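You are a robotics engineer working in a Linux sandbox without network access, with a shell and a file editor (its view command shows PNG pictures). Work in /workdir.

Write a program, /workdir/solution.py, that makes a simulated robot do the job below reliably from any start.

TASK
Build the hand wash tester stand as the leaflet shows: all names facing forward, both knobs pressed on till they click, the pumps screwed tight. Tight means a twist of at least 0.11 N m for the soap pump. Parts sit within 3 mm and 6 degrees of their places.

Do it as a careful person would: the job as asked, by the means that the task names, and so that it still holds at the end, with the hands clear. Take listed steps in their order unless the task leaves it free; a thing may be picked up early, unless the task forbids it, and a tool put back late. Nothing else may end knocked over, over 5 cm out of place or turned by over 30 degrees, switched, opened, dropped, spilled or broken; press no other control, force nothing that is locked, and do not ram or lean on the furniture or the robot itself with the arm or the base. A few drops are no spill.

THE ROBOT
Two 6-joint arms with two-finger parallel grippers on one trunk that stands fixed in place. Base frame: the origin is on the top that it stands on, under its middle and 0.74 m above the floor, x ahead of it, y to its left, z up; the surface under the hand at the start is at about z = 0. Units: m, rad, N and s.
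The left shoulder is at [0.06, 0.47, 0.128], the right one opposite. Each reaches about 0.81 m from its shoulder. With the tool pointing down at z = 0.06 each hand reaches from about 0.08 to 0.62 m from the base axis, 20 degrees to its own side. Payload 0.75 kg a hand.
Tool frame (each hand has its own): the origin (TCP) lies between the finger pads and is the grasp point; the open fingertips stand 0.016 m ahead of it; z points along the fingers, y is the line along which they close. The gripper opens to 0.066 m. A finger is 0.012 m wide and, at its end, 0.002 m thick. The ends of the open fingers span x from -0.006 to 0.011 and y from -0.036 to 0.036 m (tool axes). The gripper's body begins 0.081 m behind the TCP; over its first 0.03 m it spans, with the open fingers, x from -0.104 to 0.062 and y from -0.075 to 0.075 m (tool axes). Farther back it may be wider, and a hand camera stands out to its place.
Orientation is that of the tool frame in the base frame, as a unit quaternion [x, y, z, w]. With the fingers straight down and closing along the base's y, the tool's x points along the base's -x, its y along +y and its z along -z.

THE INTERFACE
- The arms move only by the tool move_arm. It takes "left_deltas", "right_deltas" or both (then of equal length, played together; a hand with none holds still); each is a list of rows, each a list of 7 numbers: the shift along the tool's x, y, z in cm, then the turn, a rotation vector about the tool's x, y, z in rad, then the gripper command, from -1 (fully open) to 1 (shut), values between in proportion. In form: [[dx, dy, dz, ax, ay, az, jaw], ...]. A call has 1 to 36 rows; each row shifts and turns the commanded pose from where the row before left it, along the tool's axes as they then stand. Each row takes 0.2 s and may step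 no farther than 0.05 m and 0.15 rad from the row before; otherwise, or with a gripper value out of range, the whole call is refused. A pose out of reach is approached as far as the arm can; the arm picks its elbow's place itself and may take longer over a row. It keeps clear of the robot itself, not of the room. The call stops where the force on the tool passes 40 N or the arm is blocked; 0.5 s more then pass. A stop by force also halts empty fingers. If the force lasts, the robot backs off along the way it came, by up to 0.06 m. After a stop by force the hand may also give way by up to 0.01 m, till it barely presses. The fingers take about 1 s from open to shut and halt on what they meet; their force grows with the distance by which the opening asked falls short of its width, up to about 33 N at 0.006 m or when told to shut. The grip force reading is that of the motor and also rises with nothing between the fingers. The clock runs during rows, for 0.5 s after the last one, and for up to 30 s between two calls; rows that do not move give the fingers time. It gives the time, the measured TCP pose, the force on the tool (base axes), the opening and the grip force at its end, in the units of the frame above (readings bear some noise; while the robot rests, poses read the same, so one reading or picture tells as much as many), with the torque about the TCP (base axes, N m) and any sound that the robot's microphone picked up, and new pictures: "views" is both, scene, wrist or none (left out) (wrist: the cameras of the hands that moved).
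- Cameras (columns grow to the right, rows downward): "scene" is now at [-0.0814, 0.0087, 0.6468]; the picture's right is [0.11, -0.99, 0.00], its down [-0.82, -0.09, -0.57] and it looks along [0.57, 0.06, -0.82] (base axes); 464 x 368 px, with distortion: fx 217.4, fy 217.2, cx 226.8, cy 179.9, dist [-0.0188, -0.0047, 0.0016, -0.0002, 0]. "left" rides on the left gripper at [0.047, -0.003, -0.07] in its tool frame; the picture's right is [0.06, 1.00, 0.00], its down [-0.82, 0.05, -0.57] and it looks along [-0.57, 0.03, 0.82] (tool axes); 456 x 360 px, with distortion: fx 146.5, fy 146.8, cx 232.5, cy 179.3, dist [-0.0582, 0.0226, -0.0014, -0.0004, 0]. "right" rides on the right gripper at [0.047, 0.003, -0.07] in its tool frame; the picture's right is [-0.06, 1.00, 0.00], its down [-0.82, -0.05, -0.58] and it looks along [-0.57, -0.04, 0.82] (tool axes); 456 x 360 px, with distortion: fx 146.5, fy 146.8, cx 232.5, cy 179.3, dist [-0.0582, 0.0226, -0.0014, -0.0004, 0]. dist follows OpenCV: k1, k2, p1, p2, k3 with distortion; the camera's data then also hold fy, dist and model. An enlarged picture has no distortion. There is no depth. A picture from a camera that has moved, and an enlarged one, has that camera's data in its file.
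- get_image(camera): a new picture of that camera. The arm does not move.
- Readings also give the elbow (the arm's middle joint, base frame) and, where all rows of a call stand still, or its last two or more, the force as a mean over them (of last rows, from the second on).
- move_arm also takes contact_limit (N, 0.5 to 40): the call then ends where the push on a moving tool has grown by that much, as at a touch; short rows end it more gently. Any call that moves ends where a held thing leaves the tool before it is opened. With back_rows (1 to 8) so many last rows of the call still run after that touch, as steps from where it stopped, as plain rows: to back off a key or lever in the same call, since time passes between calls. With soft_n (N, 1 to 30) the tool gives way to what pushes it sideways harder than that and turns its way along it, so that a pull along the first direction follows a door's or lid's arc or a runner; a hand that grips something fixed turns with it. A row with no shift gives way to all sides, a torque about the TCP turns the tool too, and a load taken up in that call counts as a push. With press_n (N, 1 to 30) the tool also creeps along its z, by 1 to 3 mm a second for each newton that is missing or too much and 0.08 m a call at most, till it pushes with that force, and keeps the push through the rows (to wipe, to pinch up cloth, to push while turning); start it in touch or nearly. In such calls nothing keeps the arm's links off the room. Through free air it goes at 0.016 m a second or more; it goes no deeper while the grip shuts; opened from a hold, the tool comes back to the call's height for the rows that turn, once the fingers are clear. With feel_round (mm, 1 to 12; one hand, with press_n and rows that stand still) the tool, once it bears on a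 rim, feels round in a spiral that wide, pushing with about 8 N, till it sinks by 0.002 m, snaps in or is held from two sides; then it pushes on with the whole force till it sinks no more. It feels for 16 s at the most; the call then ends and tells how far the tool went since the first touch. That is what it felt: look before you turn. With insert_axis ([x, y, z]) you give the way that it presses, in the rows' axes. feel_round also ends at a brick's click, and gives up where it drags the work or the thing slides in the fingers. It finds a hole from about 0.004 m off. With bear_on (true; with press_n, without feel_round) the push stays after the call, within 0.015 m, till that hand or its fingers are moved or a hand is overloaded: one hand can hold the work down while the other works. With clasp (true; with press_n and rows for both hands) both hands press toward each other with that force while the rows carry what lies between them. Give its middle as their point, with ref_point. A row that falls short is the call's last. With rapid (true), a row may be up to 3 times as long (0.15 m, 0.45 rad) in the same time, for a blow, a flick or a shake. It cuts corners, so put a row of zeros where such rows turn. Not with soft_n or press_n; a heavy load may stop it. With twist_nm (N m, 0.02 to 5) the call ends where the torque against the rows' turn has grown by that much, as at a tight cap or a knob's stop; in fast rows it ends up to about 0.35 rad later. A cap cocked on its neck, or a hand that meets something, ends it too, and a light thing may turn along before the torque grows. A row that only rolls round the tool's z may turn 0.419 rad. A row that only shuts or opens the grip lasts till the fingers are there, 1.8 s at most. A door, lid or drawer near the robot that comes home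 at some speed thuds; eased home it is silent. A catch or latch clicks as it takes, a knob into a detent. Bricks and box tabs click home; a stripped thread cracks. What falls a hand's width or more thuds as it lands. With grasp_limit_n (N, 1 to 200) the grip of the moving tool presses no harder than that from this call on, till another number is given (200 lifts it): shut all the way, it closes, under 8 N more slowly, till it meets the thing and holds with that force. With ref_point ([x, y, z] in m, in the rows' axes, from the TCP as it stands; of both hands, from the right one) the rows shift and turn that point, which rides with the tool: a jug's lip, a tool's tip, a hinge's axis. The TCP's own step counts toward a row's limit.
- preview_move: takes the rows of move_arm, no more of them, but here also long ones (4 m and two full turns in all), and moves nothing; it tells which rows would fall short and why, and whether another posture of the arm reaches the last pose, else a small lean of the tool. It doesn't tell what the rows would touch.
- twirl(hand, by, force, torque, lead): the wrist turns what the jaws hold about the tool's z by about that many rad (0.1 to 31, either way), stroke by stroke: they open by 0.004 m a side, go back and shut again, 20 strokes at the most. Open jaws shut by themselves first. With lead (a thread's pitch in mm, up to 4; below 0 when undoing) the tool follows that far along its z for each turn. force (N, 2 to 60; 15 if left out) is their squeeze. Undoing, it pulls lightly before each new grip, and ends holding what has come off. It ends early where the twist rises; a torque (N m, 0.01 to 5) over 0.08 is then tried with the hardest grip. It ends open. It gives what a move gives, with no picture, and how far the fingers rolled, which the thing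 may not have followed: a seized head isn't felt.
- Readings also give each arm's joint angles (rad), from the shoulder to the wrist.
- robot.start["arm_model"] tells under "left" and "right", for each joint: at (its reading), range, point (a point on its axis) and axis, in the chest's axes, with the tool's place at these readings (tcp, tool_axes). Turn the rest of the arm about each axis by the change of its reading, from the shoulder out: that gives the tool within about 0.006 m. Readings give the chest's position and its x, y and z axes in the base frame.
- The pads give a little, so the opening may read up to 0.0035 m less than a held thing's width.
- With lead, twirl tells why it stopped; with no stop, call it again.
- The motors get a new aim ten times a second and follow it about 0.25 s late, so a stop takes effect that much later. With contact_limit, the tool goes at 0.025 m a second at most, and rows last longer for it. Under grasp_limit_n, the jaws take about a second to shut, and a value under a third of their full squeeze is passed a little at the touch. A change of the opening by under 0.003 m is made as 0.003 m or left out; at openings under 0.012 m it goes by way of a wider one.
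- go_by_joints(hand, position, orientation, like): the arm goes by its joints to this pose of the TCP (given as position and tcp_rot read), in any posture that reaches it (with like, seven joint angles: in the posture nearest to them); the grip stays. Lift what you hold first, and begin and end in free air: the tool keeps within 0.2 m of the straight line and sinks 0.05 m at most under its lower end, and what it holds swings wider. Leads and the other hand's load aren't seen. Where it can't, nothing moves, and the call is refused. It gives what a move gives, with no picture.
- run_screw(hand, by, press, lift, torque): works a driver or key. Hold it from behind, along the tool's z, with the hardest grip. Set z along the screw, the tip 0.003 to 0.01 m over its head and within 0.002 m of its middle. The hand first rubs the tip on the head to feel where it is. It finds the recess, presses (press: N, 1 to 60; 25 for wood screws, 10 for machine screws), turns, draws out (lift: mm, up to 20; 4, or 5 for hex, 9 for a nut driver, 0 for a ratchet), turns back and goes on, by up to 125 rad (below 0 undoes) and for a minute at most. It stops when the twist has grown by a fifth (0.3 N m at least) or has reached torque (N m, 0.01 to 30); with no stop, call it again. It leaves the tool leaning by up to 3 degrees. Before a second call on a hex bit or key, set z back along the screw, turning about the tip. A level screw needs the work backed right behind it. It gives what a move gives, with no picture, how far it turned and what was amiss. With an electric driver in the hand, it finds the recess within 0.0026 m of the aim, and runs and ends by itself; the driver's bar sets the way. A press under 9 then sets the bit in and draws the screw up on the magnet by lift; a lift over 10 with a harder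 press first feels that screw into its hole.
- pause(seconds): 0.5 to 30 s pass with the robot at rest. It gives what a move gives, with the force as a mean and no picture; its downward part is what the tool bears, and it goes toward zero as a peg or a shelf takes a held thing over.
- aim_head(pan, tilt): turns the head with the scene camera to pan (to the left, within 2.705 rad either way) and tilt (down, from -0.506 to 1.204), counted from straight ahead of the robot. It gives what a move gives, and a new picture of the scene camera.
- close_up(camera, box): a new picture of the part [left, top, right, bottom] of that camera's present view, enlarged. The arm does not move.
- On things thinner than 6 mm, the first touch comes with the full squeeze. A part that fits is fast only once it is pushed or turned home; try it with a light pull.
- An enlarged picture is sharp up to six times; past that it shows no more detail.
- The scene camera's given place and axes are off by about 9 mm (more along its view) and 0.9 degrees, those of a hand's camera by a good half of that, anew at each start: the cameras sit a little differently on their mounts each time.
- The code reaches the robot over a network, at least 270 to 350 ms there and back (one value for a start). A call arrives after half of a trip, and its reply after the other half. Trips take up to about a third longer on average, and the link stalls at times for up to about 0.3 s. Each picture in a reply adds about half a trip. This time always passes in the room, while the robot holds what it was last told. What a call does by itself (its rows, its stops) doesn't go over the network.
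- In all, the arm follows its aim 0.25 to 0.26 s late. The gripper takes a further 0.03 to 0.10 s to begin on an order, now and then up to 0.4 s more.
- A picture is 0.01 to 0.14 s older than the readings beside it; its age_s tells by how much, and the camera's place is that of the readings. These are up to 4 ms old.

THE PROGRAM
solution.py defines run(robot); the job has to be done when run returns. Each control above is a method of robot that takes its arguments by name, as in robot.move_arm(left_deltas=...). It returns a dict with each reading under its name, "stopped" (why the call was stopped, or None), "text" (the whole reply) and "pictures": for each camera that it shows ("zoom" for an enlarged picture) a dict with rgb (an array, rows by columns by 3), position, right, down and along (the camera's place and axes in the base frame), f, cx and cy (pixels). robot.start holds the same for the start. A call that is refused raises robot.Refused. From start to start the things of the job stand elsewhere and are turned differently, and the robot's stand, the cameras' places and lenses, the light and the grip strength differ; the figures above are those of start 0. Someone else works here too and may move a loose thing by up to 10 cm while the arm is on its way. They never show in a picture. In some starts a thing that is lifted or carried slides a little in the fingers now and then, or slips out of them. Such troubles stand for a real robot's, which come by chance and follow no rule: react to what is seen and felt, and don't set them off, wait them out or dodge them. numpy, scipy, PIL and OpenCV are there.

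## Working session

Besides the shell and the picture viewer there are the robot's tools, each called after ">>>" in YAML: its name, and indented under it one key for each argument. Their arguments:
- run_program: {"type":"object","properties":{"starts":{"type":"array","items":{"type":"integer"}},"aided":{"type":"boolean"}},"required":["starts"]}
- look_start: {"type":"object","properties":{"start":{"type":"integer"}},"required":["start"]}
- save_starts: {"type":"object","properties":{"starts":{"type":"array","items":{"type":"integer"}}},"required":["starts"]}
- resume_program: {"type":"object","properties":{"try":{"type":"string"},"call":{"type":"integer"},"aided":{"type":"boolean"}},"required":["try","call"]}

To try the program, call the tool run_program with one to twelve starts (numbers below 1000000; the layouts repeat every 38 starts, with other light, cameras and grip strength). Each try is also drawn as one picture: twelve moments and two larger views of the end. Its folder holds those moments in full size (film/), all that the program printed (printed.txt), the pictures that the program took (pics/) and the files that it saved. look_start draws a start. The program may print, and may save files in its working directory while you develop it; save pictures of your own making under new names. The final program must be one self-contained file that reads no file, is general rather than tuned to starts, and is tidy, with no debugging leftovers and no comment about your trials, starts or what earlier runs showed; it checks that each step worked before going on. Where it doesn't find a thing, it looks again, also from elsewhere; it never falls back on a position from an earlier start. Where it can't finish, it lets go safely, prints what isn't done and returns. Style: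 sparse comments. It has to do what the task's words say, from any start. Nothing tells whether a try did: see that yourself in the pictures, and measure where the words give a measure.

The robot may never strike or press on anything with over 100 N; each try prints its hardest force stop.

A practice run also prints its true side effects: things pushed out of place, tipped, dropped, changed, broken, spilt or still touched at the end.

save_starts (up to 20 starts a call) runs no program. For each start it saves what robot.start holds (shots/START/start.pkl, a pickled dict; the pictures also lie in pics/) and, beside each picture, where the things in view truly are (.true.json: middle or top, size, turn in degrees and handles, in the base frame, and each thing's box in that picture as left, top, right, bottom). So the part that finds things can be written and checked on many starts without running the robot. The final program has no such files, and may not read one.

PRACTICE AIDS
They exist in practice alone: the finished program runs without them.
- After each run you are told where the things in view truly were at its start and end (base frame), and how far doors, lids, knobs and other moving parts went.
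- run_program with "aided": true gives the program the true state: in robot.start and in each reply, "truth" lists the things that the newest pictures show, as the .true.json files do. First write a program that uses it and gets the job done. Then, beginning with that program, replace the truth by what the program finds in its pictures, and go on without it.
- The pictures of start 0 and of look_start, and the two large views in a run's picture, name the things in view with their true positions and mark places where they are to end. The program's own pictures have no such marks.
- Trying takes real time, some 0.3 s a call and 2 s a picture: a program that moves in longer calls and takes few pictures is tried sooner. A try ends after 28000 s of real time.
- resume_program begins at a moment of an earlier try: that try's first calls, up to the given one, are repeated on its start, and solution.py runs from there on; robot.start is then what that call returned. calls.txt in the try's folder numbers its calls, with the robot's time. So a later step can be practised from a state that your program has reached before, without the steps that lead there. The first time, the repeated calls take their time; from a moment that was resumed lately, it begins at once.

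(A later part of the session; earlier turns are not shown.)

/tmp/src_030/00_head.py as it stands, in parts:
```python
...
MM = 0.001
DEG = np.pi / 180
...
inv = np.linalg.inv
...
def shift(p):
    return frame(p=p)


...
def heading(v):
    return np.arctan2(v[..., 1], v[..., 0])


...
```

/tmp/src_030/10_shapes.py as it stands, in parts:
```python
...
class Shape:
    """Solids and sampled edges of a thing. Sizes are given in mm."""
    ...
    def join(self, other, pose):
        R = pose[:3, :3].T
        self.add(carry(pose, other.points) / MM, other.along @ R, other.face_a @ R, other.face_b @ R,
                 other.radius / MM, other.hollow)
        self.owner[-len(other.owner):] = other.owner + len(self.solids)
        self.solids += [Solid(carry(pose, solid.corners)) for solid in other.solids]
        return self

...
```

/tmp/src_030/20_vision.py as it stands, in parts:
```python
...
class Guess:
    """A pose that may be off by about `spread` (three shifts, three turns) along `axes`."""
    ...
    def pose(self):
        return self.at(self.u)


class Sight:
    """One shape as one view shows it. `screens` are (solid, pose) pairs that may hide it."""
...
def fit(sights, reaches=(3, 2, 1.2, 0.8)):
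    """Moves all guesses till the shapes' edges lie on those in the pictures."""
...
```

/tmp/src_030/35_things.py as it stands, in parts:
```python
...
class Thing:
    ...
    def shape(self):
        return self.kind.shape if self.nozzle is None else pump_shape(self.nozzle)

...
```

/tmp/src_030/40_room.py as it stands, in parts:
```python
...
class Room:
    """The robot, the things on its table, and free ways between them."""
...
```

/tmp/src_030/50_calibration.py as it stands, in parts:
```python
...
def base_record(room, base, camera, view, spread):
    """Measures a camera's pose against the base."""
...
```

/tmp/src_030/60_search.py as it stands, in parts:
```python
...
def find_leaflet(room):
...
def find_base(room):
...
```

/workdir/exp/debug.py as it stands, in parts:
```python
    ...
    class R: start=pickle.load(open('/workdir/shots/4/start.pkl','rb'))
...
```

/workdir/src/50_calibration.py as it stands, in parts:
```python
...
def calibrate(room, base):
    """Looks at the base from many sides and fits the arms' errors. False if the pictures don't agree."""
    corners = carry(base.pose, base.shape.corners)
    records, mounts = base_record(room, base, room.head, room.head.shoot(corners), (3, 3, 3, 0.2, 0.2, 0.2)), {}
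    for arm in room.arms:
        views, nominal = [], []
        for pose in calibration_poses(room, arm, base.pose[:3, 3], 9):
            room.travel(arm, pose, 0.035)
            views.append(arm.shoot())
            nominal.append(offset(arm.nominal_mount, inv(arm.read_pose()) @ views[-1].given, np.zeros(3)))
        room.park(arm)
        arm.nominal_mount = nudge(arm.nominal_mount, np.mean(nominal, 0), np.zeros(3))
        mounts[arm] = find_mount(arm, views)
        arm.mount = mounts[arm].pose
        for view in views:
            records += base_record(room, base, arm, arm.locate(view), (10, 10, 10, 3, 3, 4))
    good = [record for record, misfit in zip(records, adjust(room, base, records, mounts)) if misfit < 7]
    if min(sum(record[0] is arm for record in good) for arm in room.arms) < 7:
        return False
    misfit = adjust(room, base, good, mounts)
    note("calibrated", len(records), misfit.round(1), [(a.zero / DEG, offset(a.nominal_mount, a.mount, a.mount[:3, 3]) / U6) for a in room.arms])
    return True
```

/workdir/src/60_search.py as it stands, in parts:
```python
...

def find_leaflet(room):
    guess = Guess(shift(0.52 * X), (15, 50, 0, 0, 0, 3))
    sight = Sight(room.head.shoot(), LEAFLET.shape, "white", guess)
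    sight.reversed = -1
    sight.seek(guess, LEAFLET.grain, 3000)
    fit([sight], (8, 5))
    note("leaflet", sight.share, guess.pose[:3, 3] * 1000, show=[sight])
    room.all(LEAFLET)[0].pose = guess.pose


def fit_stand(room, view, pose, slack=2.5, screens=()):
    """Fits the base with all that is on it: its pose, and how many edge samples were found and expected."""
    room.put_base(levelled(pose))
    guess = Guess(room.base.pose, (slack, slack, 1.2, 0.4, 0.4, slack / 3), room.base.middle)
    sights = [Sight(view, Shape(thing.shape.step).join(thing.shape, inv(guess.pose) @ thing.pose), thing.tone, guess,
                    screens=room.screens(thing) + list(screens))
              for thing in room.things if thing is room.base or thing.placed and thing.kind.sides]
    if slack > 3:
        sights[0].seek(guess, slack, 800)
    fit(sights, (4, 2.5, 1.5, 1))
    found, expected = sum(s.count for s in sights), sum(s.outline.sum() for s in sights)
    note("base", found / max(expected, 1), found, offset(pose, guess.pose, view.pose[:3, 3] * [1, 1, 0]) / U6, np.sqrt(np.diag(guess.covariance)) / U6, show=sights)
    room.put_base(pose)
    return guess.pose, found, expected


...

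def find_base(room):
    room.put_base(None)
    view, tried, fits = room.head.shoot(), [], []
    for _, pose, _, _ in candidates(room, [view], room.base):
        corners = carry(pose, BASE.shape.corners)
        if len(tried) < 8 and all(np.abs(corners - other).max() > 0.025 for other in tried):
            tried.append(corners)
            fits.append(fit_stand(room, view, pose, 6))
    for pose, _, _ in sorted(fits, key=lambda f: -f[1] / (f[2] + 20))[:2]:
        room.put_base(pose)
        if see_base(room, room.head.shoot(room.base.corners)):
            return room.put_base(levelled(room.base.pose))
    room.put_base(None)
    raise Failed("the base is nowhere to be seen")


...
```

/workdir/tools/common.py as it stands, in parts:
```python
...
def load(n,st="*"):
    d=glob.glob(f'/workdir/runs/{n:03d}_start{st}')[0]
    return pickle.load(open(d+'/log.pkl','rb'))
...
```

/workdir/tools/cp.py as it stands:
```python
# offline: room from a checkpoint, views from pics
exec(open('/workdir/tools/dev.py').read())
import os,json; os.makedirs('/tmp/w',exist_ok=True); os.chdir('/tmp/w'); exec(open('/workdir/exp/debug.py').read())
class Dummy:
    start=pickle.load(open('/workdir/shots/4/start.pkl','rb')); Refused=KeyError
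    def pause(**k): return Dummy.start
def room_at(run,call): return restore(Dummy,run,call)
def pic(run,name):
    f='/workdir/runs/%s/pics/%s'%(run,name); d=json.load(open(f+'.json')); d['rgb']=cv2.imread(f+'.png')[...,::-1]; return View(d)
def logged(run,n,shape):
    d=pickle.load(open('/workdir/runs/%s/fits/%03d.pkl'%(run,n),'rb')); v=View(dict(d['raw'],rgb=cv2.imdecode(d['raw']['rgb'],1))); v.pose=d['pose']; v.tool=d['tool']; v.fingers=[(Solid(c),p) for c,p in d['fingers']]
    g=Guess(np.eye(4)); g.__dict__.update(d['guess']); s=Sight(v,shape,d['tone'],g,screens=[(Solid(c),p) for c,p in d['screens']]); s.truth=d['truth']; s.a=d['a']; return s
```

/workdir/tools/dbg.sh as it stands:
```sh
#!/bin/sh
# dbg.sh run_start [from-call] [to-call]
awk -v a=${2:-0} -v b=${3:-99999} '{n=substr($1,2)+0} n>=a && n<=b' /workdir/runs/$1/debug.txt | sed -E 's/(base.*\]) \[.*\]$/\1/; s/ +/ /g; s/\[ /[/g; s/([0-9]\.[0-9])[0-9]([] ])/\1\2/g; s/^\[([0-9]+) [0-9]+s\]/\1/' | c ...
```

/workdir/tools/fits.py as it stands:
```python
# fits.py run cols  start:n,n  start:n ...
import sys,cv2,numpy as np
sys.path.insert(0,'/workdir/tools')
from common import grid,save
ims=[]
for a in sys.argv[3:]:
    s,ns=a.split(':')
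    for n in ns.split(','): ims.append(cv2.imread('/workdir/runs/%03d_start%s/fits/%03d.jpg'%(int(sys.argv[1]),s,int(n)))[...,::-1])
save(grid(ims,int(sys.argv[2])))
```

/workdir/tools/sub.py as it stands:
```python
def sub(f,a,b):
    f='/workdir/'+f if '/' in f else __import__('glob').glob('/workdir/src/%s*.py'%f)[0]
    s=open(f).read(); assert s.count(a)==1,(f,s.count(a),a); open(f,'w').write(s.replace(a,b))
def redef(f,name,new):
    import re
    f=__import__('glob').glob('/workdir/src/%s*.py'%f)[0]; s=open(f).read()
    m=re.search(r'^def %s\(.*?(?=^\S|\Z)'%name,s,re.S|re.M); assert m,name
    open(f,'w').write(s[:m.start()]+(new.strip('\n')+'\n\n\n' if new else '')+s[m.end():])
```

View /workdir/view/a.png

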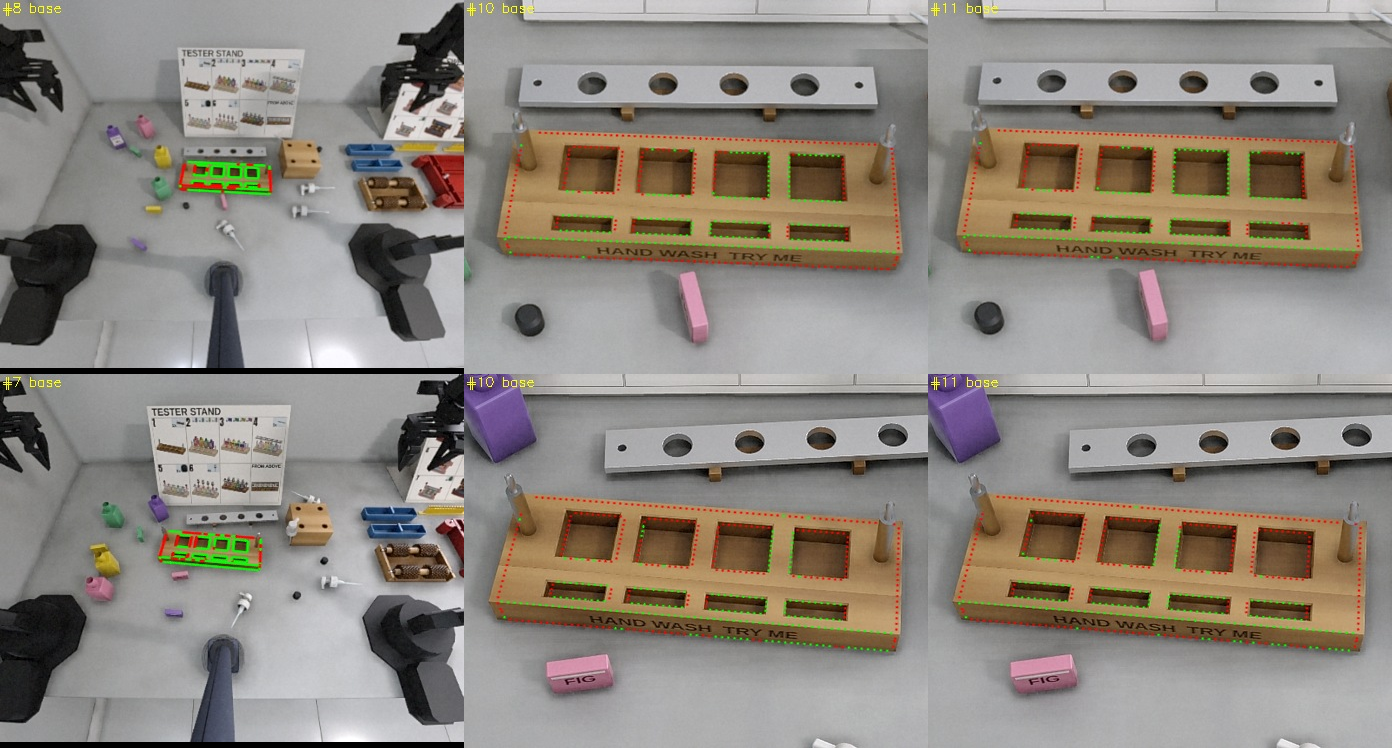

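```bash
cd /workdir; ls shots | tr '\n' ' '; tools/dbg.sh 030_start77 | grep -n -i "knob" | head -40; tools/dbg.sh 030_start79 | grep -i "knob" | head -20
```

```text
0 1 10 11 12 13 14 15 16 17 18 19 2 3 4 5 6 7 8 9 42:66 spot knob [(1.0, 0), (1.0, 0), (0.87, 0)]
43:67#23 measure knob 1.0 1.0 [-0.1 0.0 0.0 -0. 0.0 -0. ]
44:67 spot knob [(0.89, 0), (0.87, 0), (0.89, 0)]
45:68#24 measure knob 0.904 1.0 [-0.1 0.1 -0.0 -0. -0. 1.1]
318:371 take knob left [0.2 0.0 0.0] [-0. -0. -1.]
319:373#160 measure knob 1.0 1.0 [-0.3 0.2 -0.1 0.0 -0.0 0. ]
321:376 gripped knob 19.0 33.6
322:378#161 held knob 0.967 29 [0.3 -0.3 0.3 0. 0. 0. ]
324:380#162 held knob 0.903 28 [-0.1 -0.1 0.2 -0. -0.0 -0. ]
326:382#164 held knob 0.903 28 [-0. -0.0 0.0 -0. -0.0 -0. ]
337:394 take knob right [0.3 -0.3 0.0] [0.3 -0.3 -0.8]
338:396#167 measure knob 0.739 1.0 [3.8 1.0 0.2 -0.0 -0.0 -6.2]
339:396 FAILED knob the knob isn't where it was
341:408 spot knob [(0.9, 0), (0.88, 0), (0.79, 0)]
342:409#169 measure knob 0.917 1.0 [-0.1 0.1 -0.0 0. 0. 1.3]
344:409 take knob right [0.3 -0.3 0.0] [0.3 -0.3 -0.8]
345:411#170 measure knob 0.725 1.0 [3.9 0.9 0.0 -0.0 -0.0 -5.6]
346:411 FAILED knob the knob isn't where it was
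348:423 spot knob [(0.89, 0), (0.88, 0), (0.79, 0)]
349:424#172 measure knob 0.931 1.0 [-0.0 -0.0 -0.2 0. 0. 1.5]
351:424 take knob right [0.3 -0.3 0.0] [0.2 -0.2 -0.9]
352:426#173 measure knob 0.667 1.0 [5.1 0.7 0.1 -0.0 -0.0 -10.2]
353:426 FAILED knob the knob isn't where it was
355:438 spot knob [(0.89, 0), (0.88, 0), (0.79, 0)]
356:439#175 measure knob 0.903 1.0 [-0.1 0.0 -0.0 0. 0. 1.7]
358:439 take knob right [0.3 -0.3 0.0] [0.2 -0.2 -0.9]
359:441#176 measure knob 0.6 1.0 [6.3 -1.3 0.3 0. 0. 0.8]
360:441 FAILED knob the knob isn't where it was
362:453 spot knob [(0.9, 0), (0.9, 0), (0.8, 0)]
363:454#178 measure knob 0.931 1.0 [-0.0 -0.0 -0.2 0. 0. 1.6]
365:454 take knob right [0.3 -0.3 0.0] [0.2 -0.2 -0.9]
366:456#179 measure knob 0.562 1.0 [5.9 -1.5 0.2 0. 0. 9.7]
367:456 FAILED knob the knob isn't where it was
369:468 spot knob [(0.89, 0), (0.88, 0), (0.79, 0)]
370:469#181 measure knob 0.931 1.0 [-0.1 0.1 -0.0 0. 0. 1.3]
372:469 take knob right [0.3 -0.3 0.0] [0.2 -0.2 -0.9]
373:471#182 measure knob 0.574 1.0 [5.9 -1.4 0.3 0. -0. 3.4]
374:471 FAILED knob the knob isn't where it was
375:475 GIVEUP knob
66 spot knob [(1.0, 0), (1.0, 0), (1.0, 0)]
67#23 measure knob 1.0 1.0 [-0. 0. 0. 0.0 -0.0 0. ]
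67 spot knob [(1.0, 0), (1.0, 0), (0.97, 0)]
68#24 measure knob 1.0 1.0 [0.0 0. 0.0 0. 0.0 -0. ]
334 take knob right [0.2 -0.1 0.0] [0. -0. -1.]
336#139 measure knob 0.9 1.0 [-0.3 0.7 0.3 0.0 -0. 0. ]
339 gripped knob 18.7 25.5
341#140 held knob 0.967 29 [-0.5 0.1 0.1 -0. -0.0 0. ]
343#141 held knob 0.933 28 [-0.0 0.0 0.1 -0. 0. -0. ]
345#143 held knob 0.9 27 [-0. -0.0 0.0 -0. 0.0 -0. ]
356 take knob left [0.2 -0.1 0.0] [0.1 -0.3 -0.9]
359#146 measure knob 0.0 1.0 [0. 0. 0.0 0.0 0.0 -0. ]
359 FAILED knob the knob isn't where it was
371 spot knob [(1.0, 0), (1.0, 0), (1.0, 1)]
372#148 measure knob 1.0 1.0 [0.0 0.0 -0. 0.0 0.0 0. ]
372 take knob left [0.1 -0.1 0.0] [-0.0 -0.1 -0.9]
374#149 measure knob 1.0 1.0 [0.8 -1.0 0.0 -0.0 0. -0. ]
377 gripped knob 18.9 26.1
379#150 held knob 1.0 30 [0.0 0.1 0.3 0. -0.0 0. ]
381#151 held knob 1.0 30 [-0.0 0.0 0.1 0. -0.0 0. ]
```

```bash
cd /workdir; tools/dbg.sh 030_start76 | grep -i "knob" | head -50 | cut -c1-150 | tail -42 | head -24; tools/dbg.sh 030_start77 378 394; python tools/fits.py 30 3 77:167,169,173,176,179,164
```

```text
67 spot knob [(1.0, 0), (1.0, 0), (1.0, 0)]
68#23 measure knob 1.0 1.0 [0.0 -0.1 -0.0 -0.0 0.0 0. ]
68 spot knob [(1.0, 0), (1.0, 0), (1.0, 0)]
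69#24 measure knob 1.0 1.0 [0.1 0.0 -0. -0.0 0.0 0. ]
433 take knob right [0.3 -0.3 0.0] [-0. 0. -1.]
435#161 measure knob 0.9 1.0 [-0.4 -0.0 -0.4 0.0 -0.0 -0. ]
438 gripped knob 18.6 30.9
440 DROP knob [301.6 -382.1 36.5]
440 FAILED knob test drop
453 spot knob [(1.0, 0), (1.0, 0), (1.0, 0)]
454#163 measure knob 1.0 1.0 [-0.0 -0.1 -0.1 0.0 0.0 -0. ]
454 take knob right [0.3 -0.3 0.0] [-0. 0. -1.]
456#164 measure knob 0.0 1.0 [-0. 0. 0.0 -0.0 -0.0 0. ]
456 FAILED knob the knob isn't where it was
468 spot knob [(0.84, 0), (0.84, 0), (0.74, 0)]
469#166 measure knob 0.845 1.0 [-0.0 -0.0 -0.1 -0. -0. 0.9]
469 take knob right [0.3 -0.4 0.0] [0.0 -0.4 -0.9]
471#167 measure knob 0.6 1.0 [3.4 -1.4 0.1 0.0 0.0 2.7]
471 FAILED knob the knob isn't where it was
483 spot knob [(0.85, 0), (0.84, 0), (0.73, 0)]
484#169 measure knob 0.831 1.0 [-0.0 -0.1 -0.1 0. 0. 1.1]
484 take knob right [0.3 -0.4 0.0] [0.0 -0.4 -0.9]
486#170 measure knob 0.706 1.0 [2.3 -2.4 0.1 0.0 0.0 3.4]
486 FAILED knob the knob isn't where it was
378#161 held knob 0.967 29 [0.3 -0.3 0.3 0. 0. 0. ]
378 insert -0.136 [-0. 0. -1.]
380#162 held knob 0.903 28 [-0.1 -0.1 0.2 -0. -0.0 -0. ]
380#163 base 0.866 350 [0.4 -0.2 -0.4 -0.0 0.0 -0.0]
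382#164 held knob 0.903 28 [-0. -0.0 0.0 -0. -0.0 -0. ]
382#165 base 0.837 334 [0.0 0.4 -0.4 -0.1 0.0 -0.0]
383 before [-0.4 -0.9 7.3 -0.1 0.3 -0.0]
385 felt [-0.4 -1.4 1.0 -0.9 -0.3 -0.0] 19.0
386 lean [0.2, -0.9, 4.0] [0. 0. 0.]
387 lean [-1.3, 1.0, 10.7] [-0.1 0.1 -0.0]
388 lean [0.1, 0.6, 16.0] [-0.1 0.1 -0.1]
389 >> move_arm {} heard: snap
389 lean [1.2, -0.8, 18.9] [-0.2 0.2 -1.1]
394#166 base 0.779 491 [-0.2 -0.6 -0.8 0.2 -0.1 0.0]
394 CHECKPOINT 394
394 take knob right [0.3 -0.3 0.0] [0.3 -0.3 -0.8]
```

View /workdir/view/a.png

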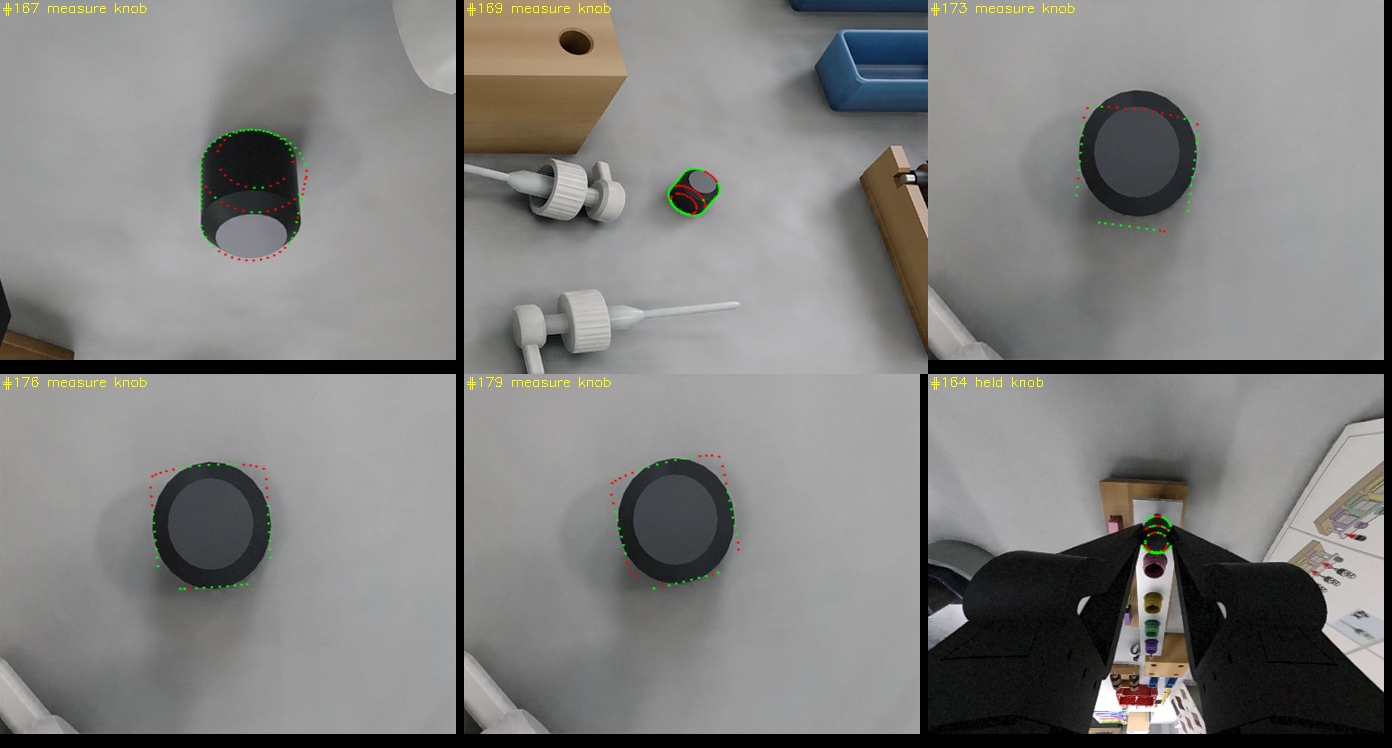

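```bash
cd /workdir; cat tools/tr.py; python - <<'E'
import pickle,glob
for run in ('030_start77','030_start76','030_start91'):
    last=None
    for f in sorted(glob.glob(f'/workdir/runs/{run}/fits/*.pkl')):
        d=pickle.load(open(f,'rb'))
        ks=[t for t in d['truth'] or [] if 'knob' in t['name'] and t['centre'][2]>.09 and t['centre'][2]<.1]
        s=[(t['centre'][2],t['foot_top_z'],t['tilt']) for t in ks]
        if s and s!=last: print(run,f[-7:-4],s); last=s
print(ks)
E
tools/dbg.sh 030_start77 470 | grep -E "heard|pulled|DROP|FAILED"; tools/dbg.sh 030_start76 500 | grep -E "heard|pulled|DROP|FAILED"
```

```text
# tr.py run word [from to]: true pose changes of things over the logged fits
import pickle,glob,sys,os,numpy as np
last=None
for f in sorted(glob.glob('/workdir/runs/%s/fits/*.pkl'%sys.argv[1]),key=lambda f:int(os.path.basename(f)[:-4])):
    d=pickle.load(open(f,'rb')); n=int(os.path.basename(f)[:-4])
    if len(sys.argv)>3 and not int(sys.argv[3])<=n<=int(sys.argv[4]): continue
    for t in d['truth'] or []:
        if sys.argv[2] in t['name']:
            x=(np.round(np.array(t['centre'])*1000).astype(int).tolist(),t.get('yaw'),t.get('tilt'))
            if last is None or np.abs(np.subtract(x[0],last[0])).max()>1 or abs((x[2] or 0)-(last[2] or 0))>1: print(n,d['a'][:1],*x); last=x
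030_start77 166 [(0.095, [0.086, 0.104], 0)]
030_start77 245 [(0.096, [0.087, 0.105], 0)]
030_start76 179 [(0.095, [0.086, 0.104], 0)]
030_start76 231 [(0.096, [0.087, 0.105], 0)]
030_start91 149 [(0.095, [0.086, 0.104], 0)]
030_start91 156 [(0.095, [0.086, 0.104], 0), (0.095, [0.086, 0.104], 0)]
[{'name': 'locking knob', 'centre': [0.33, 0.147, 0.095], 'size': [0.02, 0.02, 0.018], 'yaw': 137.0, 'tilt': 0, 'foot_top_z': [0.086, 0.104]}, {'name': 'locking knob', 'centre': [0.327, -0.125, 0.095], 'size': [0.02, 0.02, 0.018], 'yaw': 8.0, 'tilt': 0, 'foot_top_z': [0.086, 0.104]}]
471 FAILED knob the knob isn't where it was
486 >> move_arm {} heard: thud
486 DROP pump [138.9 -4.7 136.5]
486 FAILED pump test drop
527 pulled 8.702 [2.6, -3.4, 0.0]
537 FAILED pump stopped in row 7 (left hand): the force on the tool changed by as much as was asked; the commanded pose now lies on the row's line, as far along as the tool got
552 pulled 8.084 [-1.4, 1.0, -1.6]
611 DROP pump [149.7 -125.3 42.9]
611 FAILED pump test drop
653 pulled 8.981 [3.2, -3.6, 0.7]
730 pulled 9.394 [-2.6, -3.6, -1.1]
733 >> move_arm {'press_n': 10, 'feel_round': 6} the right: [-0.0034, -0.0031, -0.0002] | heard: pop
805 pulled 7.733 [-1.5, -2.9, -1.9]
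819 pulled 9.922 [0.1, 1.0, -0.1]
517 >> move_arm {} heard: snap
524 FAILED knob the knob isn't where it was
539 FAILED knob the knob isn't where it was
572 pulled 9.491 [0.8, 0.8, 0.8]
631 DROP pump [196.4 66.6 124.8]
631 FAILED pump test drop
649 pulled 8.243 [-0.6, 0.4, -1.0]
704 DROP pump [216.6 -259.7 66.4 ]
704 FAILED pump test drop
745 >> move_arm {} heard: pop
746 pulled 8.267 [0.4, -2.0, -0.1]
760 pulled 8.395 [-0.8, 3.4, -2.8]
821 DROP pump [122.4 -133.7 26.4]
821 FAILED pump test drop
871 pulled 10.744 [0.6, -2.2, 0.3]
885 pulled 6.734 [-0.6, -0.9, -1.0]
899 pulled 8.923 [0.5, 0.7, -0.1]
```

```bash
cd /workdir; grep -o "heard: [a-z ,]*" runs/02[3-9]*/debug.txt runs/030*/debug.txt | sed 's/.*debug.txt://' | sort | uniq -c; grep -H "heard.*pop" runs/0*/debug.txt | cut -c1-200; tools/dbg.sh 030_start77 724 736; tools/dbg.sh 030_start76 738 750
```

```text
      2 heard: pop
     71 heard: snap
     15 heard: snap 
      4 heard: thud
      2 heard: thud 
runs/030_start76/debug.txt:[745 1956s]    >> move_arm {} heard: pop
runs/030_start77/debug.txt:[733 1956s]    >> move_arm {'press_n': 10, 'feel_round': 6} the right: [-0.0034, -0.0031, -0.0002] | heard: pop
724#244 pump 0.877 0.938 [0.4 0.0 -0.5 0.0 0.1 3.6]
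727 at grasp [0.6 1.4 0.3 0.1 -0.2 -0.4]
728 collar 28.9 [0.3 0.9 0.4] -1.419 0.0 True
730 pulled 9.394 [-2.6, -3.6, -1.1]
732 before [-0.0 0.1 4.8 0.7 -0.4 -0.0]
733 >> move_arm {'press_n': 10, 'feel_round': 6} the right: [-0.0034, -0.0031, -0.0002] | heard: pop
734 felt [-2.2 -2.2 -0.1 2.4 -1.8 -1.9] 28.6
739#229 base 0.742 161 [-0.8 0.9 1.4 0.0 -0.0 0.0]
740#230 pump 0.938 0.969 [3.3 -1.7 -3.2 -1.8 -4.3 -6.4]
743 at grasp [0.0 1.5 0.2 0.2 0.0 0.0]
744 collar 28.8 [0.7 0.9 0.3] 1.982 0.0 True
745 >> move_arm {} heard: pop
746 pulled 8.267 [0.4, -2.0, -0.1]
748 before [2.6 -0.5 4.9 -0.7 -0.2 0.0]
749 >> move_arm {'press_n': 10, 'feel_round': 6} the left: [-0.0001, -0.0003, -0.0052] | stopped in row 3 (left hand): SANK.
750 felt [2.6 -1.0 -0.0 -1.0 -0.5 0.2] 29.1
```

```bash
cd /workdir; tools/dbg.sh 030_start76 290 432 | grep -v -E "face|CHECKPOINT| base " | cut -c1-170
```

```text
292#118 measure green tile 0.941 0.632 [-0.0 0.0 -0.0 -0. 0.0 0.0]
292 name green tile [1.6 0. -10. -10. ]
295#120 measure yellow tile 1.0 1.0 [-0.9 -0.2 -0.8 -0.0 0.0 -0.5]
295 take yellow tile left [0.2 0.3 0.0] [-0. 0. -1.]
297#121 measure yellow tile 0.729 1.0 [0.7 0.2 0.1 -0.0 -0.0 0.5]
299 at grasp [-0.2 0.7 0.6 0.1 0.1 -0.3]
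300 gripped yellow tile 42.8 31.0
302#122 held yellow tile 1.0 45 [-0.2 0.0 0.2 0.0 -0.0 -0.0]
302 insert -0.0 [-0.0 -0. -1. ]
304 DROP yellow tile [164.6 35.1 89.3]
304 FAILED yellow tile test drop
317 spot yellow tile [(0.81, 0), (1.0, 1), (0.94, 1)]
318#124 measure yellow tile 0.781 0.625 [0.0 0.2 -0.2 0.0 -0.0 0.1]
320#125 measure yellow tile 0.451 0.632 [-3.1 -3.9 -0.4 0.0 -0.0 -0.1]
320 FAILED yellow tile the yellow tile isn't where it was
332 spot yellow tile [(0.81, 0), (1.0, 1), (0.9, 1)]
333#127 measure yellow tile 0.7 0.625 [-0.0 0.2 -0.2 0.0 -0.0 0.1]
335#128 measure yellow tile 0.405 0.632 [-2.6 -3.4 -0.4 0. -0.0 -0.1]
335 FAILED yellow tile the yellow tile isn't where it was
347 spot yellow tile [(0.81, 0), (1.0, 1), (0.95, 1)]
348#130 measure yellow tile 0.781 0.625 [0.0 0.1 -0.2 0.0 -0.0 0.1]
350#131 measure yellow tile 0.451 0.632 [-2.6 -3.7 -0.4 0.0 -0.0 -0.3]
350 FAILED yellow tile the yellow tile isn't where it was
362 spot yellow tile [(0.81, 0), (1.0, 1), (0.96, 1)]
363#133 measure yellow tile 0.812 0.625 [0.0 0.1 -0.2 0.0 -0.0 0.1]
365#134 measure pink tile 1.0 1.0 [-0.2 1.0 -1.8 -0.0 0.1 -0.5]
365 take pink tile left [0.4 0.3 0.0] [0.0 -0.1 -0.9]
367#135 measure pink tile 1.0 1.0 [0.9 0.4 -0.2 -0.1 -0.1 0.5 ]
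369 at grasp [-0.1 1.1 -0.0 -0.1 0.2 0.2]
370 gripped pink tile 42.8 31.2
372#136 held pink tile 1.0 49 [-0.9 0.1 0.3 0.0 -0.0 -0.0]
372 insert -0.0 [0.1 0.1 -0.9]
374#137 held pink tile 1.0 49 [0.2 0.0 -0.3 0. 0.0 -0. ]
376#139 held pink tile 1.0 49 [0.1 -0.0 -0.2 0.0 0.0 -0.0]
377 before [-0.6 -0.4 6.6 -0.6 0.2 0.1]
379 felt [-0.8 -1.8 1.4 -1.3 0.1 -0.2] 42.8
384#142 seated pink tile 1.0 0.667 [0.2 -0.4 0.3 0.0 0.0 -0.0]
387#144 measure pink tile 1.0 0.625 [-0.2 -0.2 -0.1 0.0 -0. -0.1]
387 name pink tile [3.2 0. -10. -10. ]
390#146 measure yellow tile 0.451 0.632 [-3.9 -2.8 -0.4 -0. -0.0 -0.3]
390 FAILED yellow tile the yellow tile isn't where it was
402 spot yellow tile [(0.98, 1), (0.75, 0), (0.93, 1)]
403#148 measure yellow tile 0.9 0.911 [-0.9 0.3 3.4 0.0 0.4 2.0]
405 decided yellow tile True [0.54, 0.55, 0.57, 0.5] [176.6 45.8 33.8] [0.0 1. 0.0]
405#149 measure yellow tile 0.973 0.553 [-0.1 0.0 -0.3 0.2 -0.0 -0.0]
405 FAILED yellow tile no hand can move the yellow tile
409 GIVEUP yellow tile
411 take bar right [0.4 -0.0 0.0] [-0.0 0.1 -0.9]
413#151 measure bar 1.0 0.759 [0.3 -0.3 0.5 0.0 -0.3 -0.0]
415 at grasp [-0.9 -2.0 2.1 -0.1 0.1 0.2]
416 gripped bar 39.4 31.1
418#152 held bar 0.994 165 [-0. -0.1 0.5 -0.0 -0.0 0.2]
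418 insert 0.0 [-0.1 0.1 -0.9]
420#153 held bar 0.855 142 [0.0 -0.0 -0.0 0.0 0.0 -0.0]
422#155 held bar 0.903 149 [0.0 -0.0 -0.1 0.0 0.0 -0.0]
423 before [-0.5 -0.3 21.0 1. 0.2 -0.1]
424 >> move_arm {'press_n': 10, 'feel_round': 6} the right: [-0.0035, -0.0041, -0.0015]
425 felt [-2.3 -3.5 -2.3 3. -0.7 0.2] 39.4
430#158 seated bar 0.9 0.663 [0.1 -0.1 0.0 -0.0 -0.0 -0.0]
```

```bash
cd /workdir; tools/dbg.sh 030_start78 190 | grep -v -E " base " | cut -c1-170 | tail -32;  tools/dbg.sh 030_start82 405 | grep -v -E " base " | cut -c1-170 | tail -32
```

```text
217#73 seated purple bottle 0.839 0.8 [0.1 0.3 0.0 -0.0 -0.0 -0.0]
220#75 measure green tile 0.943 1.0 [-0.0 -0.0 -0. -0. 0.0 -0.0]
220 face 1 0.609 1.4 0.507
220 face 3 0.602 1.441 0.012
220 CHECKPOINT 220
221#76 measure purple bottle 0.881 0.773 [0.4 0.3 0.1 -0.0 0.1 -0.9 ]
221 face 0 0.544 1.6 0.11
221 name purple bottle [3.4 0. 0. 0. ]
222 CHECKPOINT 222
222 take green bottle left [0.1 0.1 0.0] [0.1 0. -0.9]
224#78 measure green bottle 1.0 1.0 [-0.6 -0.0 -0.6 -0.2 0.3 0.0]
226 at grasp [0.4 0.8 0.4 -0.1 0.0 -0.0]
227 gripped green bottle 41.0 26.0
229#79 held green bottle 0.972 69 [0.4 0.1 0.2 0.0 0.0 0.0]
229 insert 0.0 [-0. -0.1 -0.9]
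232#80 held green bottle 0.932 69 [0.3 -0.0 -0.1 0.0 0.0 0.0]
234#82 held green bottle 0.905 67 [0.0 0.0 -0.1 0. 0.0 0. ]
235 before [0.8 0.2 16.2 -0.0 -0.2 -0.0]
236 >> move_arm {'press_n': 10, 'feel_round': 6} the left: [-0.0015, 0.0017, -0.0005]
237 felt [1.4 -1.3 -0.4 -2.8 -1.5 -0.8] 41.0
242#85 seated green bottle 1.0 1.0 [-0.0 0.0 -0.0 0.0 -0.0 -0.2]
244 CHECKPOINT 244
245#87 measure green bottle 0.956 0.772 [0.2 0.2 -0. -0.1 0.0 -1.5 ]
245 face 0 0.546 1.635 0.118
245 name green bottle [3.4 0. 0. 0. ]
246 CHECKPOINT 246
246 FAILED pink bottle no hand can move the pink bottle
249 CHECKPOINT 249
249 FAILED pink bottle no hand can move the pink bottle
251 GIVEUP pink bottle
251 CHECKPOINT 251
252 END real 1082.307 cpu 177.523
406 >> move_arm {'press_n': 10, 'feel_round': 6} the right: [0.0006, 0.0061, -0.0013]
409 felt [2.2 9.1 20.5 2.3 -1.4 -1.8] 39.4
411#165 held bar 0.964 163 [-0.2 0.0 -0.9 0.1 -4.1 -0.6]
413#167 held bar 0.982 163 [0.0 -0.0 -0.0 -0.0 0.0 -0.0]
414 before [-0.4 1.5 22.7 1.1 -0.7 0.1]
415 >> move_arm {'press_n': 10, 'feel_round': 7} the right: [0.0037, -0.0085, -0.0002]
418 felt [3.7 -2.4 22.7 4.1 -1.4 0.6] 39.4
420#169 held bar 0.954 167 [0.1 0.0 -0.6 0.0 -4.2 0.5]
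420 FAILED bar the bar has slid in the fingers
428 >> move_arm {} heard: thud
428 DROP bar [368.5 -101.6 239.8]
428 FAILED bar test drop
434#172 measure pump holder 0.934 0.946 [0.0 -0.0 -0.0 0.0 -0.0 0.0]
440 spot bar [(0.65, 0), (0.6, 0), (0.49, 0)]
441#173 measure bar 0.618 0.628 [-0.1 -0.3 0.1 -0.0 -0. 0. ]
443 decided bar False [0.3] [533.2 -84.9 12.1] [0. -0. 1.]
443#174 measure bar 0.415 0.289 [-0.7 0.0 3.3 -0.1 0.0 0.5 ]
445 spot bar [(0.6, 0), (0.62, 1)]
446#175 measure bar 0.664 0.425 [0.0 0.1 -0.0 -0.0 0. -0.0]
449 decided bar False [0.8] [542.8 10.9 14.1] [0. -0. 1.]
449#176 measure bar 0.817 0.485 [-0.7 -1.4 1.2 -0.2 0.0 -0.1]
449 CHECKPOINT 449
449 FAILED bar no hand can move the bar
455 CHECKPOINT 455
455 FAILED bar no hand can move the bar
458 CHECKPOINT 458
458 FAILED bar no hand can move the bar
461 CHECKPOINT 461
461 FAILED bar no hand can move the bar
463 GIVEUP bar
463 CHECKPOINT 463
464 END real 1931.583 cpu 454.126
```

```bash
cd /workdir; cat > /tmp/b.py <<'E'
import glob,re,sys
word=sys.argv[1]
for f in sorted(glob.glob('/workdir/runs/0%s_start*/debug.txt'%sys.argv[2])):
    cur=None; out=[]
    for l in open(f):
        m=re.search(r'\] take (.*?) (left|right)',l)
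        if m: cur=m.group(1); arm=m.group(2)
        if cur and word in cur:
            if '] before' in l: out.append(arm[0]+' b'+re.sub(' +',' ',re.sub(r'(\.\d)\d',r'\1',l.split('before')[1].strip())))
            if 'feel_round' in l: out.append('S' if 'SANK' in l else 'f')
            if '] felt' in l: out.append('z=%.0f'%float(l.split('felt')[1].strip(' [').split()[2])+';')
            if 'FAILED' in l: out.append('FAIL')
    print(f.split('/')[3],' '.join(out))
E
python /tmp/b.py bar '2[89]'; python /tmp/b.py bar 30
```

```text
028_start10 l b[ 1.1 -1.3 24. -1.5 -0.9 0. ] S z=-0;
028_start12 r b[ 0.8 2.5 24.4 1.4 -0.5 0.3] f z=14; FAIL r b[ 0.1 1.1 21.9 0.9 -0.4 0.0] S z=1;
028_start13 
028_start15 l b[ 0.8 0.5 13.4 -0.1 -0.2 0.1] f z=-1;
028_start38 r b[ 0.1 -0.7 12.3 0.3 -0.1 0.1] z=0;
028_start4 r b[ 0.5 -0.5 11.6 0.3 0.0 -0.2 ] z=-1;
028_start41 l b[-0.2 -4.9 23.6 -1.4 -1.1 -0.4] f z=23; l b[-0.1 -0.2 15.7 -0.5 -0.4 -0.2] f z=-1;
028_start44 r b[-0.1 -0.6 16.2 0.4 -0.0 -0.1] f z=-3;
028_start5 l b[ 0.6 0.5 11.0 -0.1 -0.3 -0.3] z=-0;
028_start54 r b[-0.4 -0.9 4.5 -0.2 0.1 -0.1] z=-1;
028_start57 l b[ 0.3 0.9 14.3 -0.1 0.0 -0.3] S z=-2;
028_start8 r b[ 0.3 -0.1 12.8 0.3 -0.2 0.0] z=0;
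029_start13 r b[ 0.4 -0.3 14.1 0.1 -0.1 0.1] f z=-3;
029_start17 l b[ 3.1 -2.8 23.4 -1.4 -0.5 0.0] S z=-2;
029_start18 l b[-0.1 -1.4 14.6 -0.5 -0.4 0.1 ] f z=-1;
029_start39 l b[ 0.3 -0.8 14.6 -0.7 -0.2 -0.0] S z=0;
029_start40 l b[ 1.3 0.2 12.8 -0.2 -0.3 -0.0] z=-0;
029_start45 r b[-1. -1.1 12.9 0.1 0.1 0.1] z=-0;
029_start47 l b[-0.6 0.4 11.0 -0.0 -0.2 -0.1 ] z=-1;
029_start48 l b[-0.1 0.6 9.0 0.0 0.0 -0.1] z=-0;
029_start49 r b[ 0.7 -0.2 13.7 0.2 -0.5 0.3] f z=-2;
029_start5 l b[ 0.2 -0.9 23.5 -1.1 -0.8 -0.3] S z=-1;
029_start52 l b[ 0.3 -0.0 11.8 -0.1 -0.1 -0.0] z=-0;
029_start8 r b[ 0.5 0.3 13.7 0.3 -0.4 0.3] f z=-0;
030_start76 r b[-0.5 -0.3 21.0 1. 0.2 -0.1] f z=-2;
030_start77 l b[ 1.7 -0.5 23.0 -1.2 -0.4 -0.2] S z=16; FAIL l b[-0.2 -0.0 11.0 -0.0 -0.0 0.1] z=0;
030_start78 
030_start79 FAIL l b[-0.1 -0.0 13.5 -0.2 -0.3 0.0] f z=-2;
030_start80 r b[ 0.7 -0.2 14.0 0.5 0.0 -0.2] f z=-1;
030_start82 r b[ 1.3 2.5 21.9 1.0 -0.5 -0.1] f z=21; r b[-0.4 1.5 22.7 1.1 -0.7 0.1] f z=23; FAIL FAIL FAIL FAIL FAIL FAIL
030_start83 FAIL r b[-0.7 -0.8 22.5 1.0 -0.4 0.1] S z=-1;
030_start85 FAIL r b[-1.5 -1.5 10.9 -0.1 -0.1 0.0] z=0;
030_start87 
030_start88 r b[-0.2 -0.6 12.2 0.2 -0.1 -0.0] z=0;
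030_start91 l b[-0.2 2.0 10.3 0.2 -0.1 -0.0] z=1;
030_start92 
```

```bash
cd /workdir; for f in runs/02[689]*/debug.txt runs/030*/debug.txt; do echo -n "$(echo $f | cut -d/ -f2 | sed 's/_start/\//') "; grep " leaflet " $f | sed -n 2p | sed 's/.*leaflet//; s/ \+/ /g; s/0\. *\]//' | tr '\n' ';'; done | fold -w 220; echo; python - <<'E'
import pickle,glob,numpy as np
from scipy.spatial.transform import Rotation as R
np.set_printoptions(precision=1,suppress=True,linewidth=200)
E=[];Zs=[]
for d in sorted(glob.glob('/workdir/runs/0[23]*')):
    f=glob.glob(d+'/cp_*.pkl')
    if f and d[-13:-10]!='x':
        try: th,arms,err,w=pickle.load(open(f[0],'rb'))
        except Exception as e: continue
        E.append(np.r_[err[:3,3]*1000,R.from_matrix(err[:3,:3]).as_rotvec(degrees=True)]); Zs+= [np.degrees(a['zero']) for a in arms]
E=np.unique(np.round(E),axis=0);print(len(E),E.std(0),np.abs(E).max(0),np.sort(E[:,2])); Zs=np.array(Zs);print(Zs.std(0),np.abs(Zs).max(0))
E
grep -h calibrated runs/02[689]*/debug.txt runs/030*/debug.txt | awk '{print $4}' | sort | uniq -c
```

```text
026/0  0.912 [528.95 16.08 ;026/11  0.868 [522.02 -62.75 ;026/16  0.973 [502.3 14.1 ;026/19  0.923 [497.82 54.89 ;026/2  0.934 [526.99 -8.13 ;026/3  0.896 [532.21 1.28 ;026/6  0.945 [521.21 -35.2 ;026/7  0.918 [498.51 66
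.81 ;028/10  0.934 [512.9 -14.49 ;028/12  0.912 [522.02 -35.52 ;028/13  0.967 [522.51 -60.11 ;028/15  0.956 [512.31 -15.12 ;028/38  0.94 [525.93 16.58 ;028/4  0.94 [513.1 -3.51 ;028/41  0.885 [529.9 1.84 ;028/44  0.962 [
521.57 -36.41 ;028/5  0.901 [525.62 49.68 ;028/54  0.929 [502.22 13.25 ;028/57  0.989 [496.81 54.83 ;028/8  0.951 [503.72 21.57 ;029/13  0.945 [523.09 -60.59 ;029/17  0.896 [517.9 6.54 ;029/18  0.874 [515.23 47.07 ;029/3
9  0.984 [525.71 33.36 ;029/40  0.852 [526.72 -6.92 ;029/45  0.94 [498.92 66.97 ;029/47  0.978 [522.05 -19.8 ;029/48  0.824 [514.35 -13.84 ;029/49  0.951 [522.86 -62.72 ;029/5  0.907 [525.66 49.79 ;029/52  0.967 [521.23 
70.81 ;029/8  0.929 [503.35 21.77 ;030/76  0.907 [525.29 17.02 ;030/77  0.94 [523.99 32.57 ;030/78  0.868 [526.98 -7.28 ;030/79  0.923 [532.4 0.74 ;030/80  0.929 [513.14 -2.61 ;030/82  0.962 [519.99 -36.58 ;030/83  0.934
 [499.1 66.4 ;030/85  0.967 [521.89 -20.14 ;030/87  0.544 [540.1 -37.84 ;030/88  0.951 [522.44 -34.51 ;030/91  0.962 [512.74 -15.93 ;030/92  0.456 [460.69 4.01 ;
47 [4.5 6.1 9.6 0.6 0.6 0.6] [13. 18. 24.  1.  1.  1.] [-24. -22. -19. -16. -15. -14. -11. -10.  -9.  -9.  -7.  -6.  -4.  -3.  -3.  -3.  -2.  -1.  -1.  -0.   0.   0.   0.  -0.   0.   0.   1.   1.   1.   2.   4.   4.   4.   5.   5.   6.   6.   8.   8.
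  10.  10.  13.  13.  14.  15.  15.  16.]
[0.9 0.3 0.3 2.3 1.4 2.9] [3.1 0.7 1.  7.5 3.1 8.9]
      1 17
      3 18
     38 19
```

```bash
cd /workdir; cat > /tmp/e.py <<'E'
exec(open('/workdir/tools/sub.py').read())
sub('60','''    sights = [Sight(view, Shape(thing.shape.step).join(thing.shape, inv(guess.pose) @ thing.pose), thing.tone, guess,
                    screens=room.screens(thing) + list(screens))''','''    camera = Guess(view.pose, (0, 0, 0 if room.ready else 25, 0, 0, 0), axes=view.pose[:3, :3])
    sights = [Sight(view, Shape(thing.shape.step).join(thing.shape, inv(guess.pose) @ thing.pose), thing.tone, guess,
                    camera, room.screens(thing) + list(screens))''')
sub('60','''    fit(sights, (4, 2.5, 1.5, 1))
    found, expected''','''    fit(sights, (4, 2.5, 1.5, 1) if room.ready else (8, 6, 4, 2.5, 1.5, 1))
    found, expected''')
sub('50','(3, 3, 3, 0.2, 0.2, 0.2)), {}','(10, 4, 14, 0.2, 0.2, 0.2)), {}')
sub('90','''    find_leaflet(room)
    find_base(room)
''','''    find_base(room)
''')
E
python /tmp/e.py; cat > /tmp/a.py <<'E'
exec(open('/workdir/tools/cp.py').read())
for run in ['030_start87','030_start92','030_start76','030_start85','029_start17','028_start10']:
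  names=sorted(os.path.basename(f)[:-4] for f in glob.glob('/workdir/runs/%s/pics/*.png'%run))
  z=[n for n in names if 'zoom' in n][0]; w=[n for n in names if 'scene' in n and n<z][-1]
  for extra in (-30,0,15):
    room=Room(Dummy); E=shift((0,0,extra*MM))
    def shoot(points=None,margin=8):
        v=pic(run,w if points is None else z); v.pose=v.given=v.given@E; return v
    room.head.shoot=shoot
    try:
        find_base(room); r=base_record(room,room.base,room.head,shoot(1),(10,4,14,.2,.2,.2))
        print(run,extra,room.base.pose[:2,3]*1000,heading(room.base.pose[:3,0])/DEG,[ (inv(x[1].given)@x[3].pose)[:3,3]*1000 for x in r], open('debug.txt').read().splitlines()[-1][:32])
    except Failed as e: print(run,extra,e)
E
time python /tmp/a.py
```

```text
030_start87 -30 [330.65   3.9 ] -92.16760656215784 [array([-12.17, -17.95,  53.35])] [0 0s]#9 base 0.975 395 [-0.33 -
030_start87 0 [330.69   3.9 ] -92.16688860757984 [array([-12.17, -17.98,  23.37])] [0 0s]#18 base 0.975 395 [-0.17 
030_start87 15 [330.72   3.9 ] -92.16705773480626 [array([-12.17, -18.01,   8.38])] [0 0s]#27 base 0.975 395 [-0.17 
030_start92 -30 [336.1   46.88] -95.40995859210632 [array([  0.36, -24.87,  55.53])] [0 0s]#36 base 0.998 403 [ 0.07 
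030_start92 0 [336.15  46.88] -95.4126012736775 [array([  0.34, -24.91,  25.56])] [0 0s]#45 base 0.998 403 [ 0.02 
030_start92 15 [336.18  46.88] -95.41377059038086 [array([  0.34, -24.93,  10.58])] [0 0s]#54 base 0.998 403 [ 0.02 
030_start76 -30 [206.46  42.05] -39.14686116471758 [array([ 3.36,  0.72, 21.91])] [0 0s]#63 base 0.931 377 [-0.17 
030_start76 0 [206.54  42.05] -39.14460041068409 [array([ 3.37,  0.65, -8.05])] [0 0s]#72 base 0.931 377 [-0.31 
030_start76 15 [206.58  42.05] -39.14305438791265 [array([  3.38,   0.61, -23.03])] [0 0s]#81 base 0.931 377 [-0.41 
030_start85 -30 [231.12  10.05] 175.1104808870538 [array([ 2.47,  3.09, 16.92])] [0 0s]#90 base 0.978 393 [-0.71 
030_start85 0 [231.2   10.05] 175.11121059740043 [array([  2.48,   3.03, -13.04])] [0 0s]#99 base 0.975 392 [-0.82 
030_start85 15 [231.24  10.05] 175.1116953480181 [array([  2.48,   3.  , -28.02])] [0 0s]#108 base 0.973 391 [-0.9 
029_start17 -30 [321.89  -7.94] -91.34596320707854 [array([ -4.53, -10.36,  18.23])] [0 0s]#117 base 0.98 397 [-0.49 
029_start17 0 [321.94  -7.94] -91.34555815502968 [array([ -4.53, -10.4 , -11.74])] [0 0s]#126 base 0.98 397 [-0.44 
029_start17 15 [321.97  -7.94] -91.34505561913805 [array([ -4.53, -10.42, -26.73])] [0 0s]#135 base 0.98 397 [-0.44 
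028_start10 -30 [320.58  26.21] -92.78820879650748 [array([ 2.44, -0.55, 18.22])] [0 0s]#144 base 0.995 402 [-0.87
028_start10 0 [320.61  26.21] -92.79486137796953 [array([  2.4 ,  -0.58, -11.76])] [0 0s]#153 base 0.995 402 [-0.59
028_start10 15 [320.65  26.21] -92.78954773352595 [array([  2.43,  -0.61, -26.74])] [0 0s]#162 base 0.995 402 [-0.77
real	1m56.896s
user	1m56.234s
sys	0m1.521s
```

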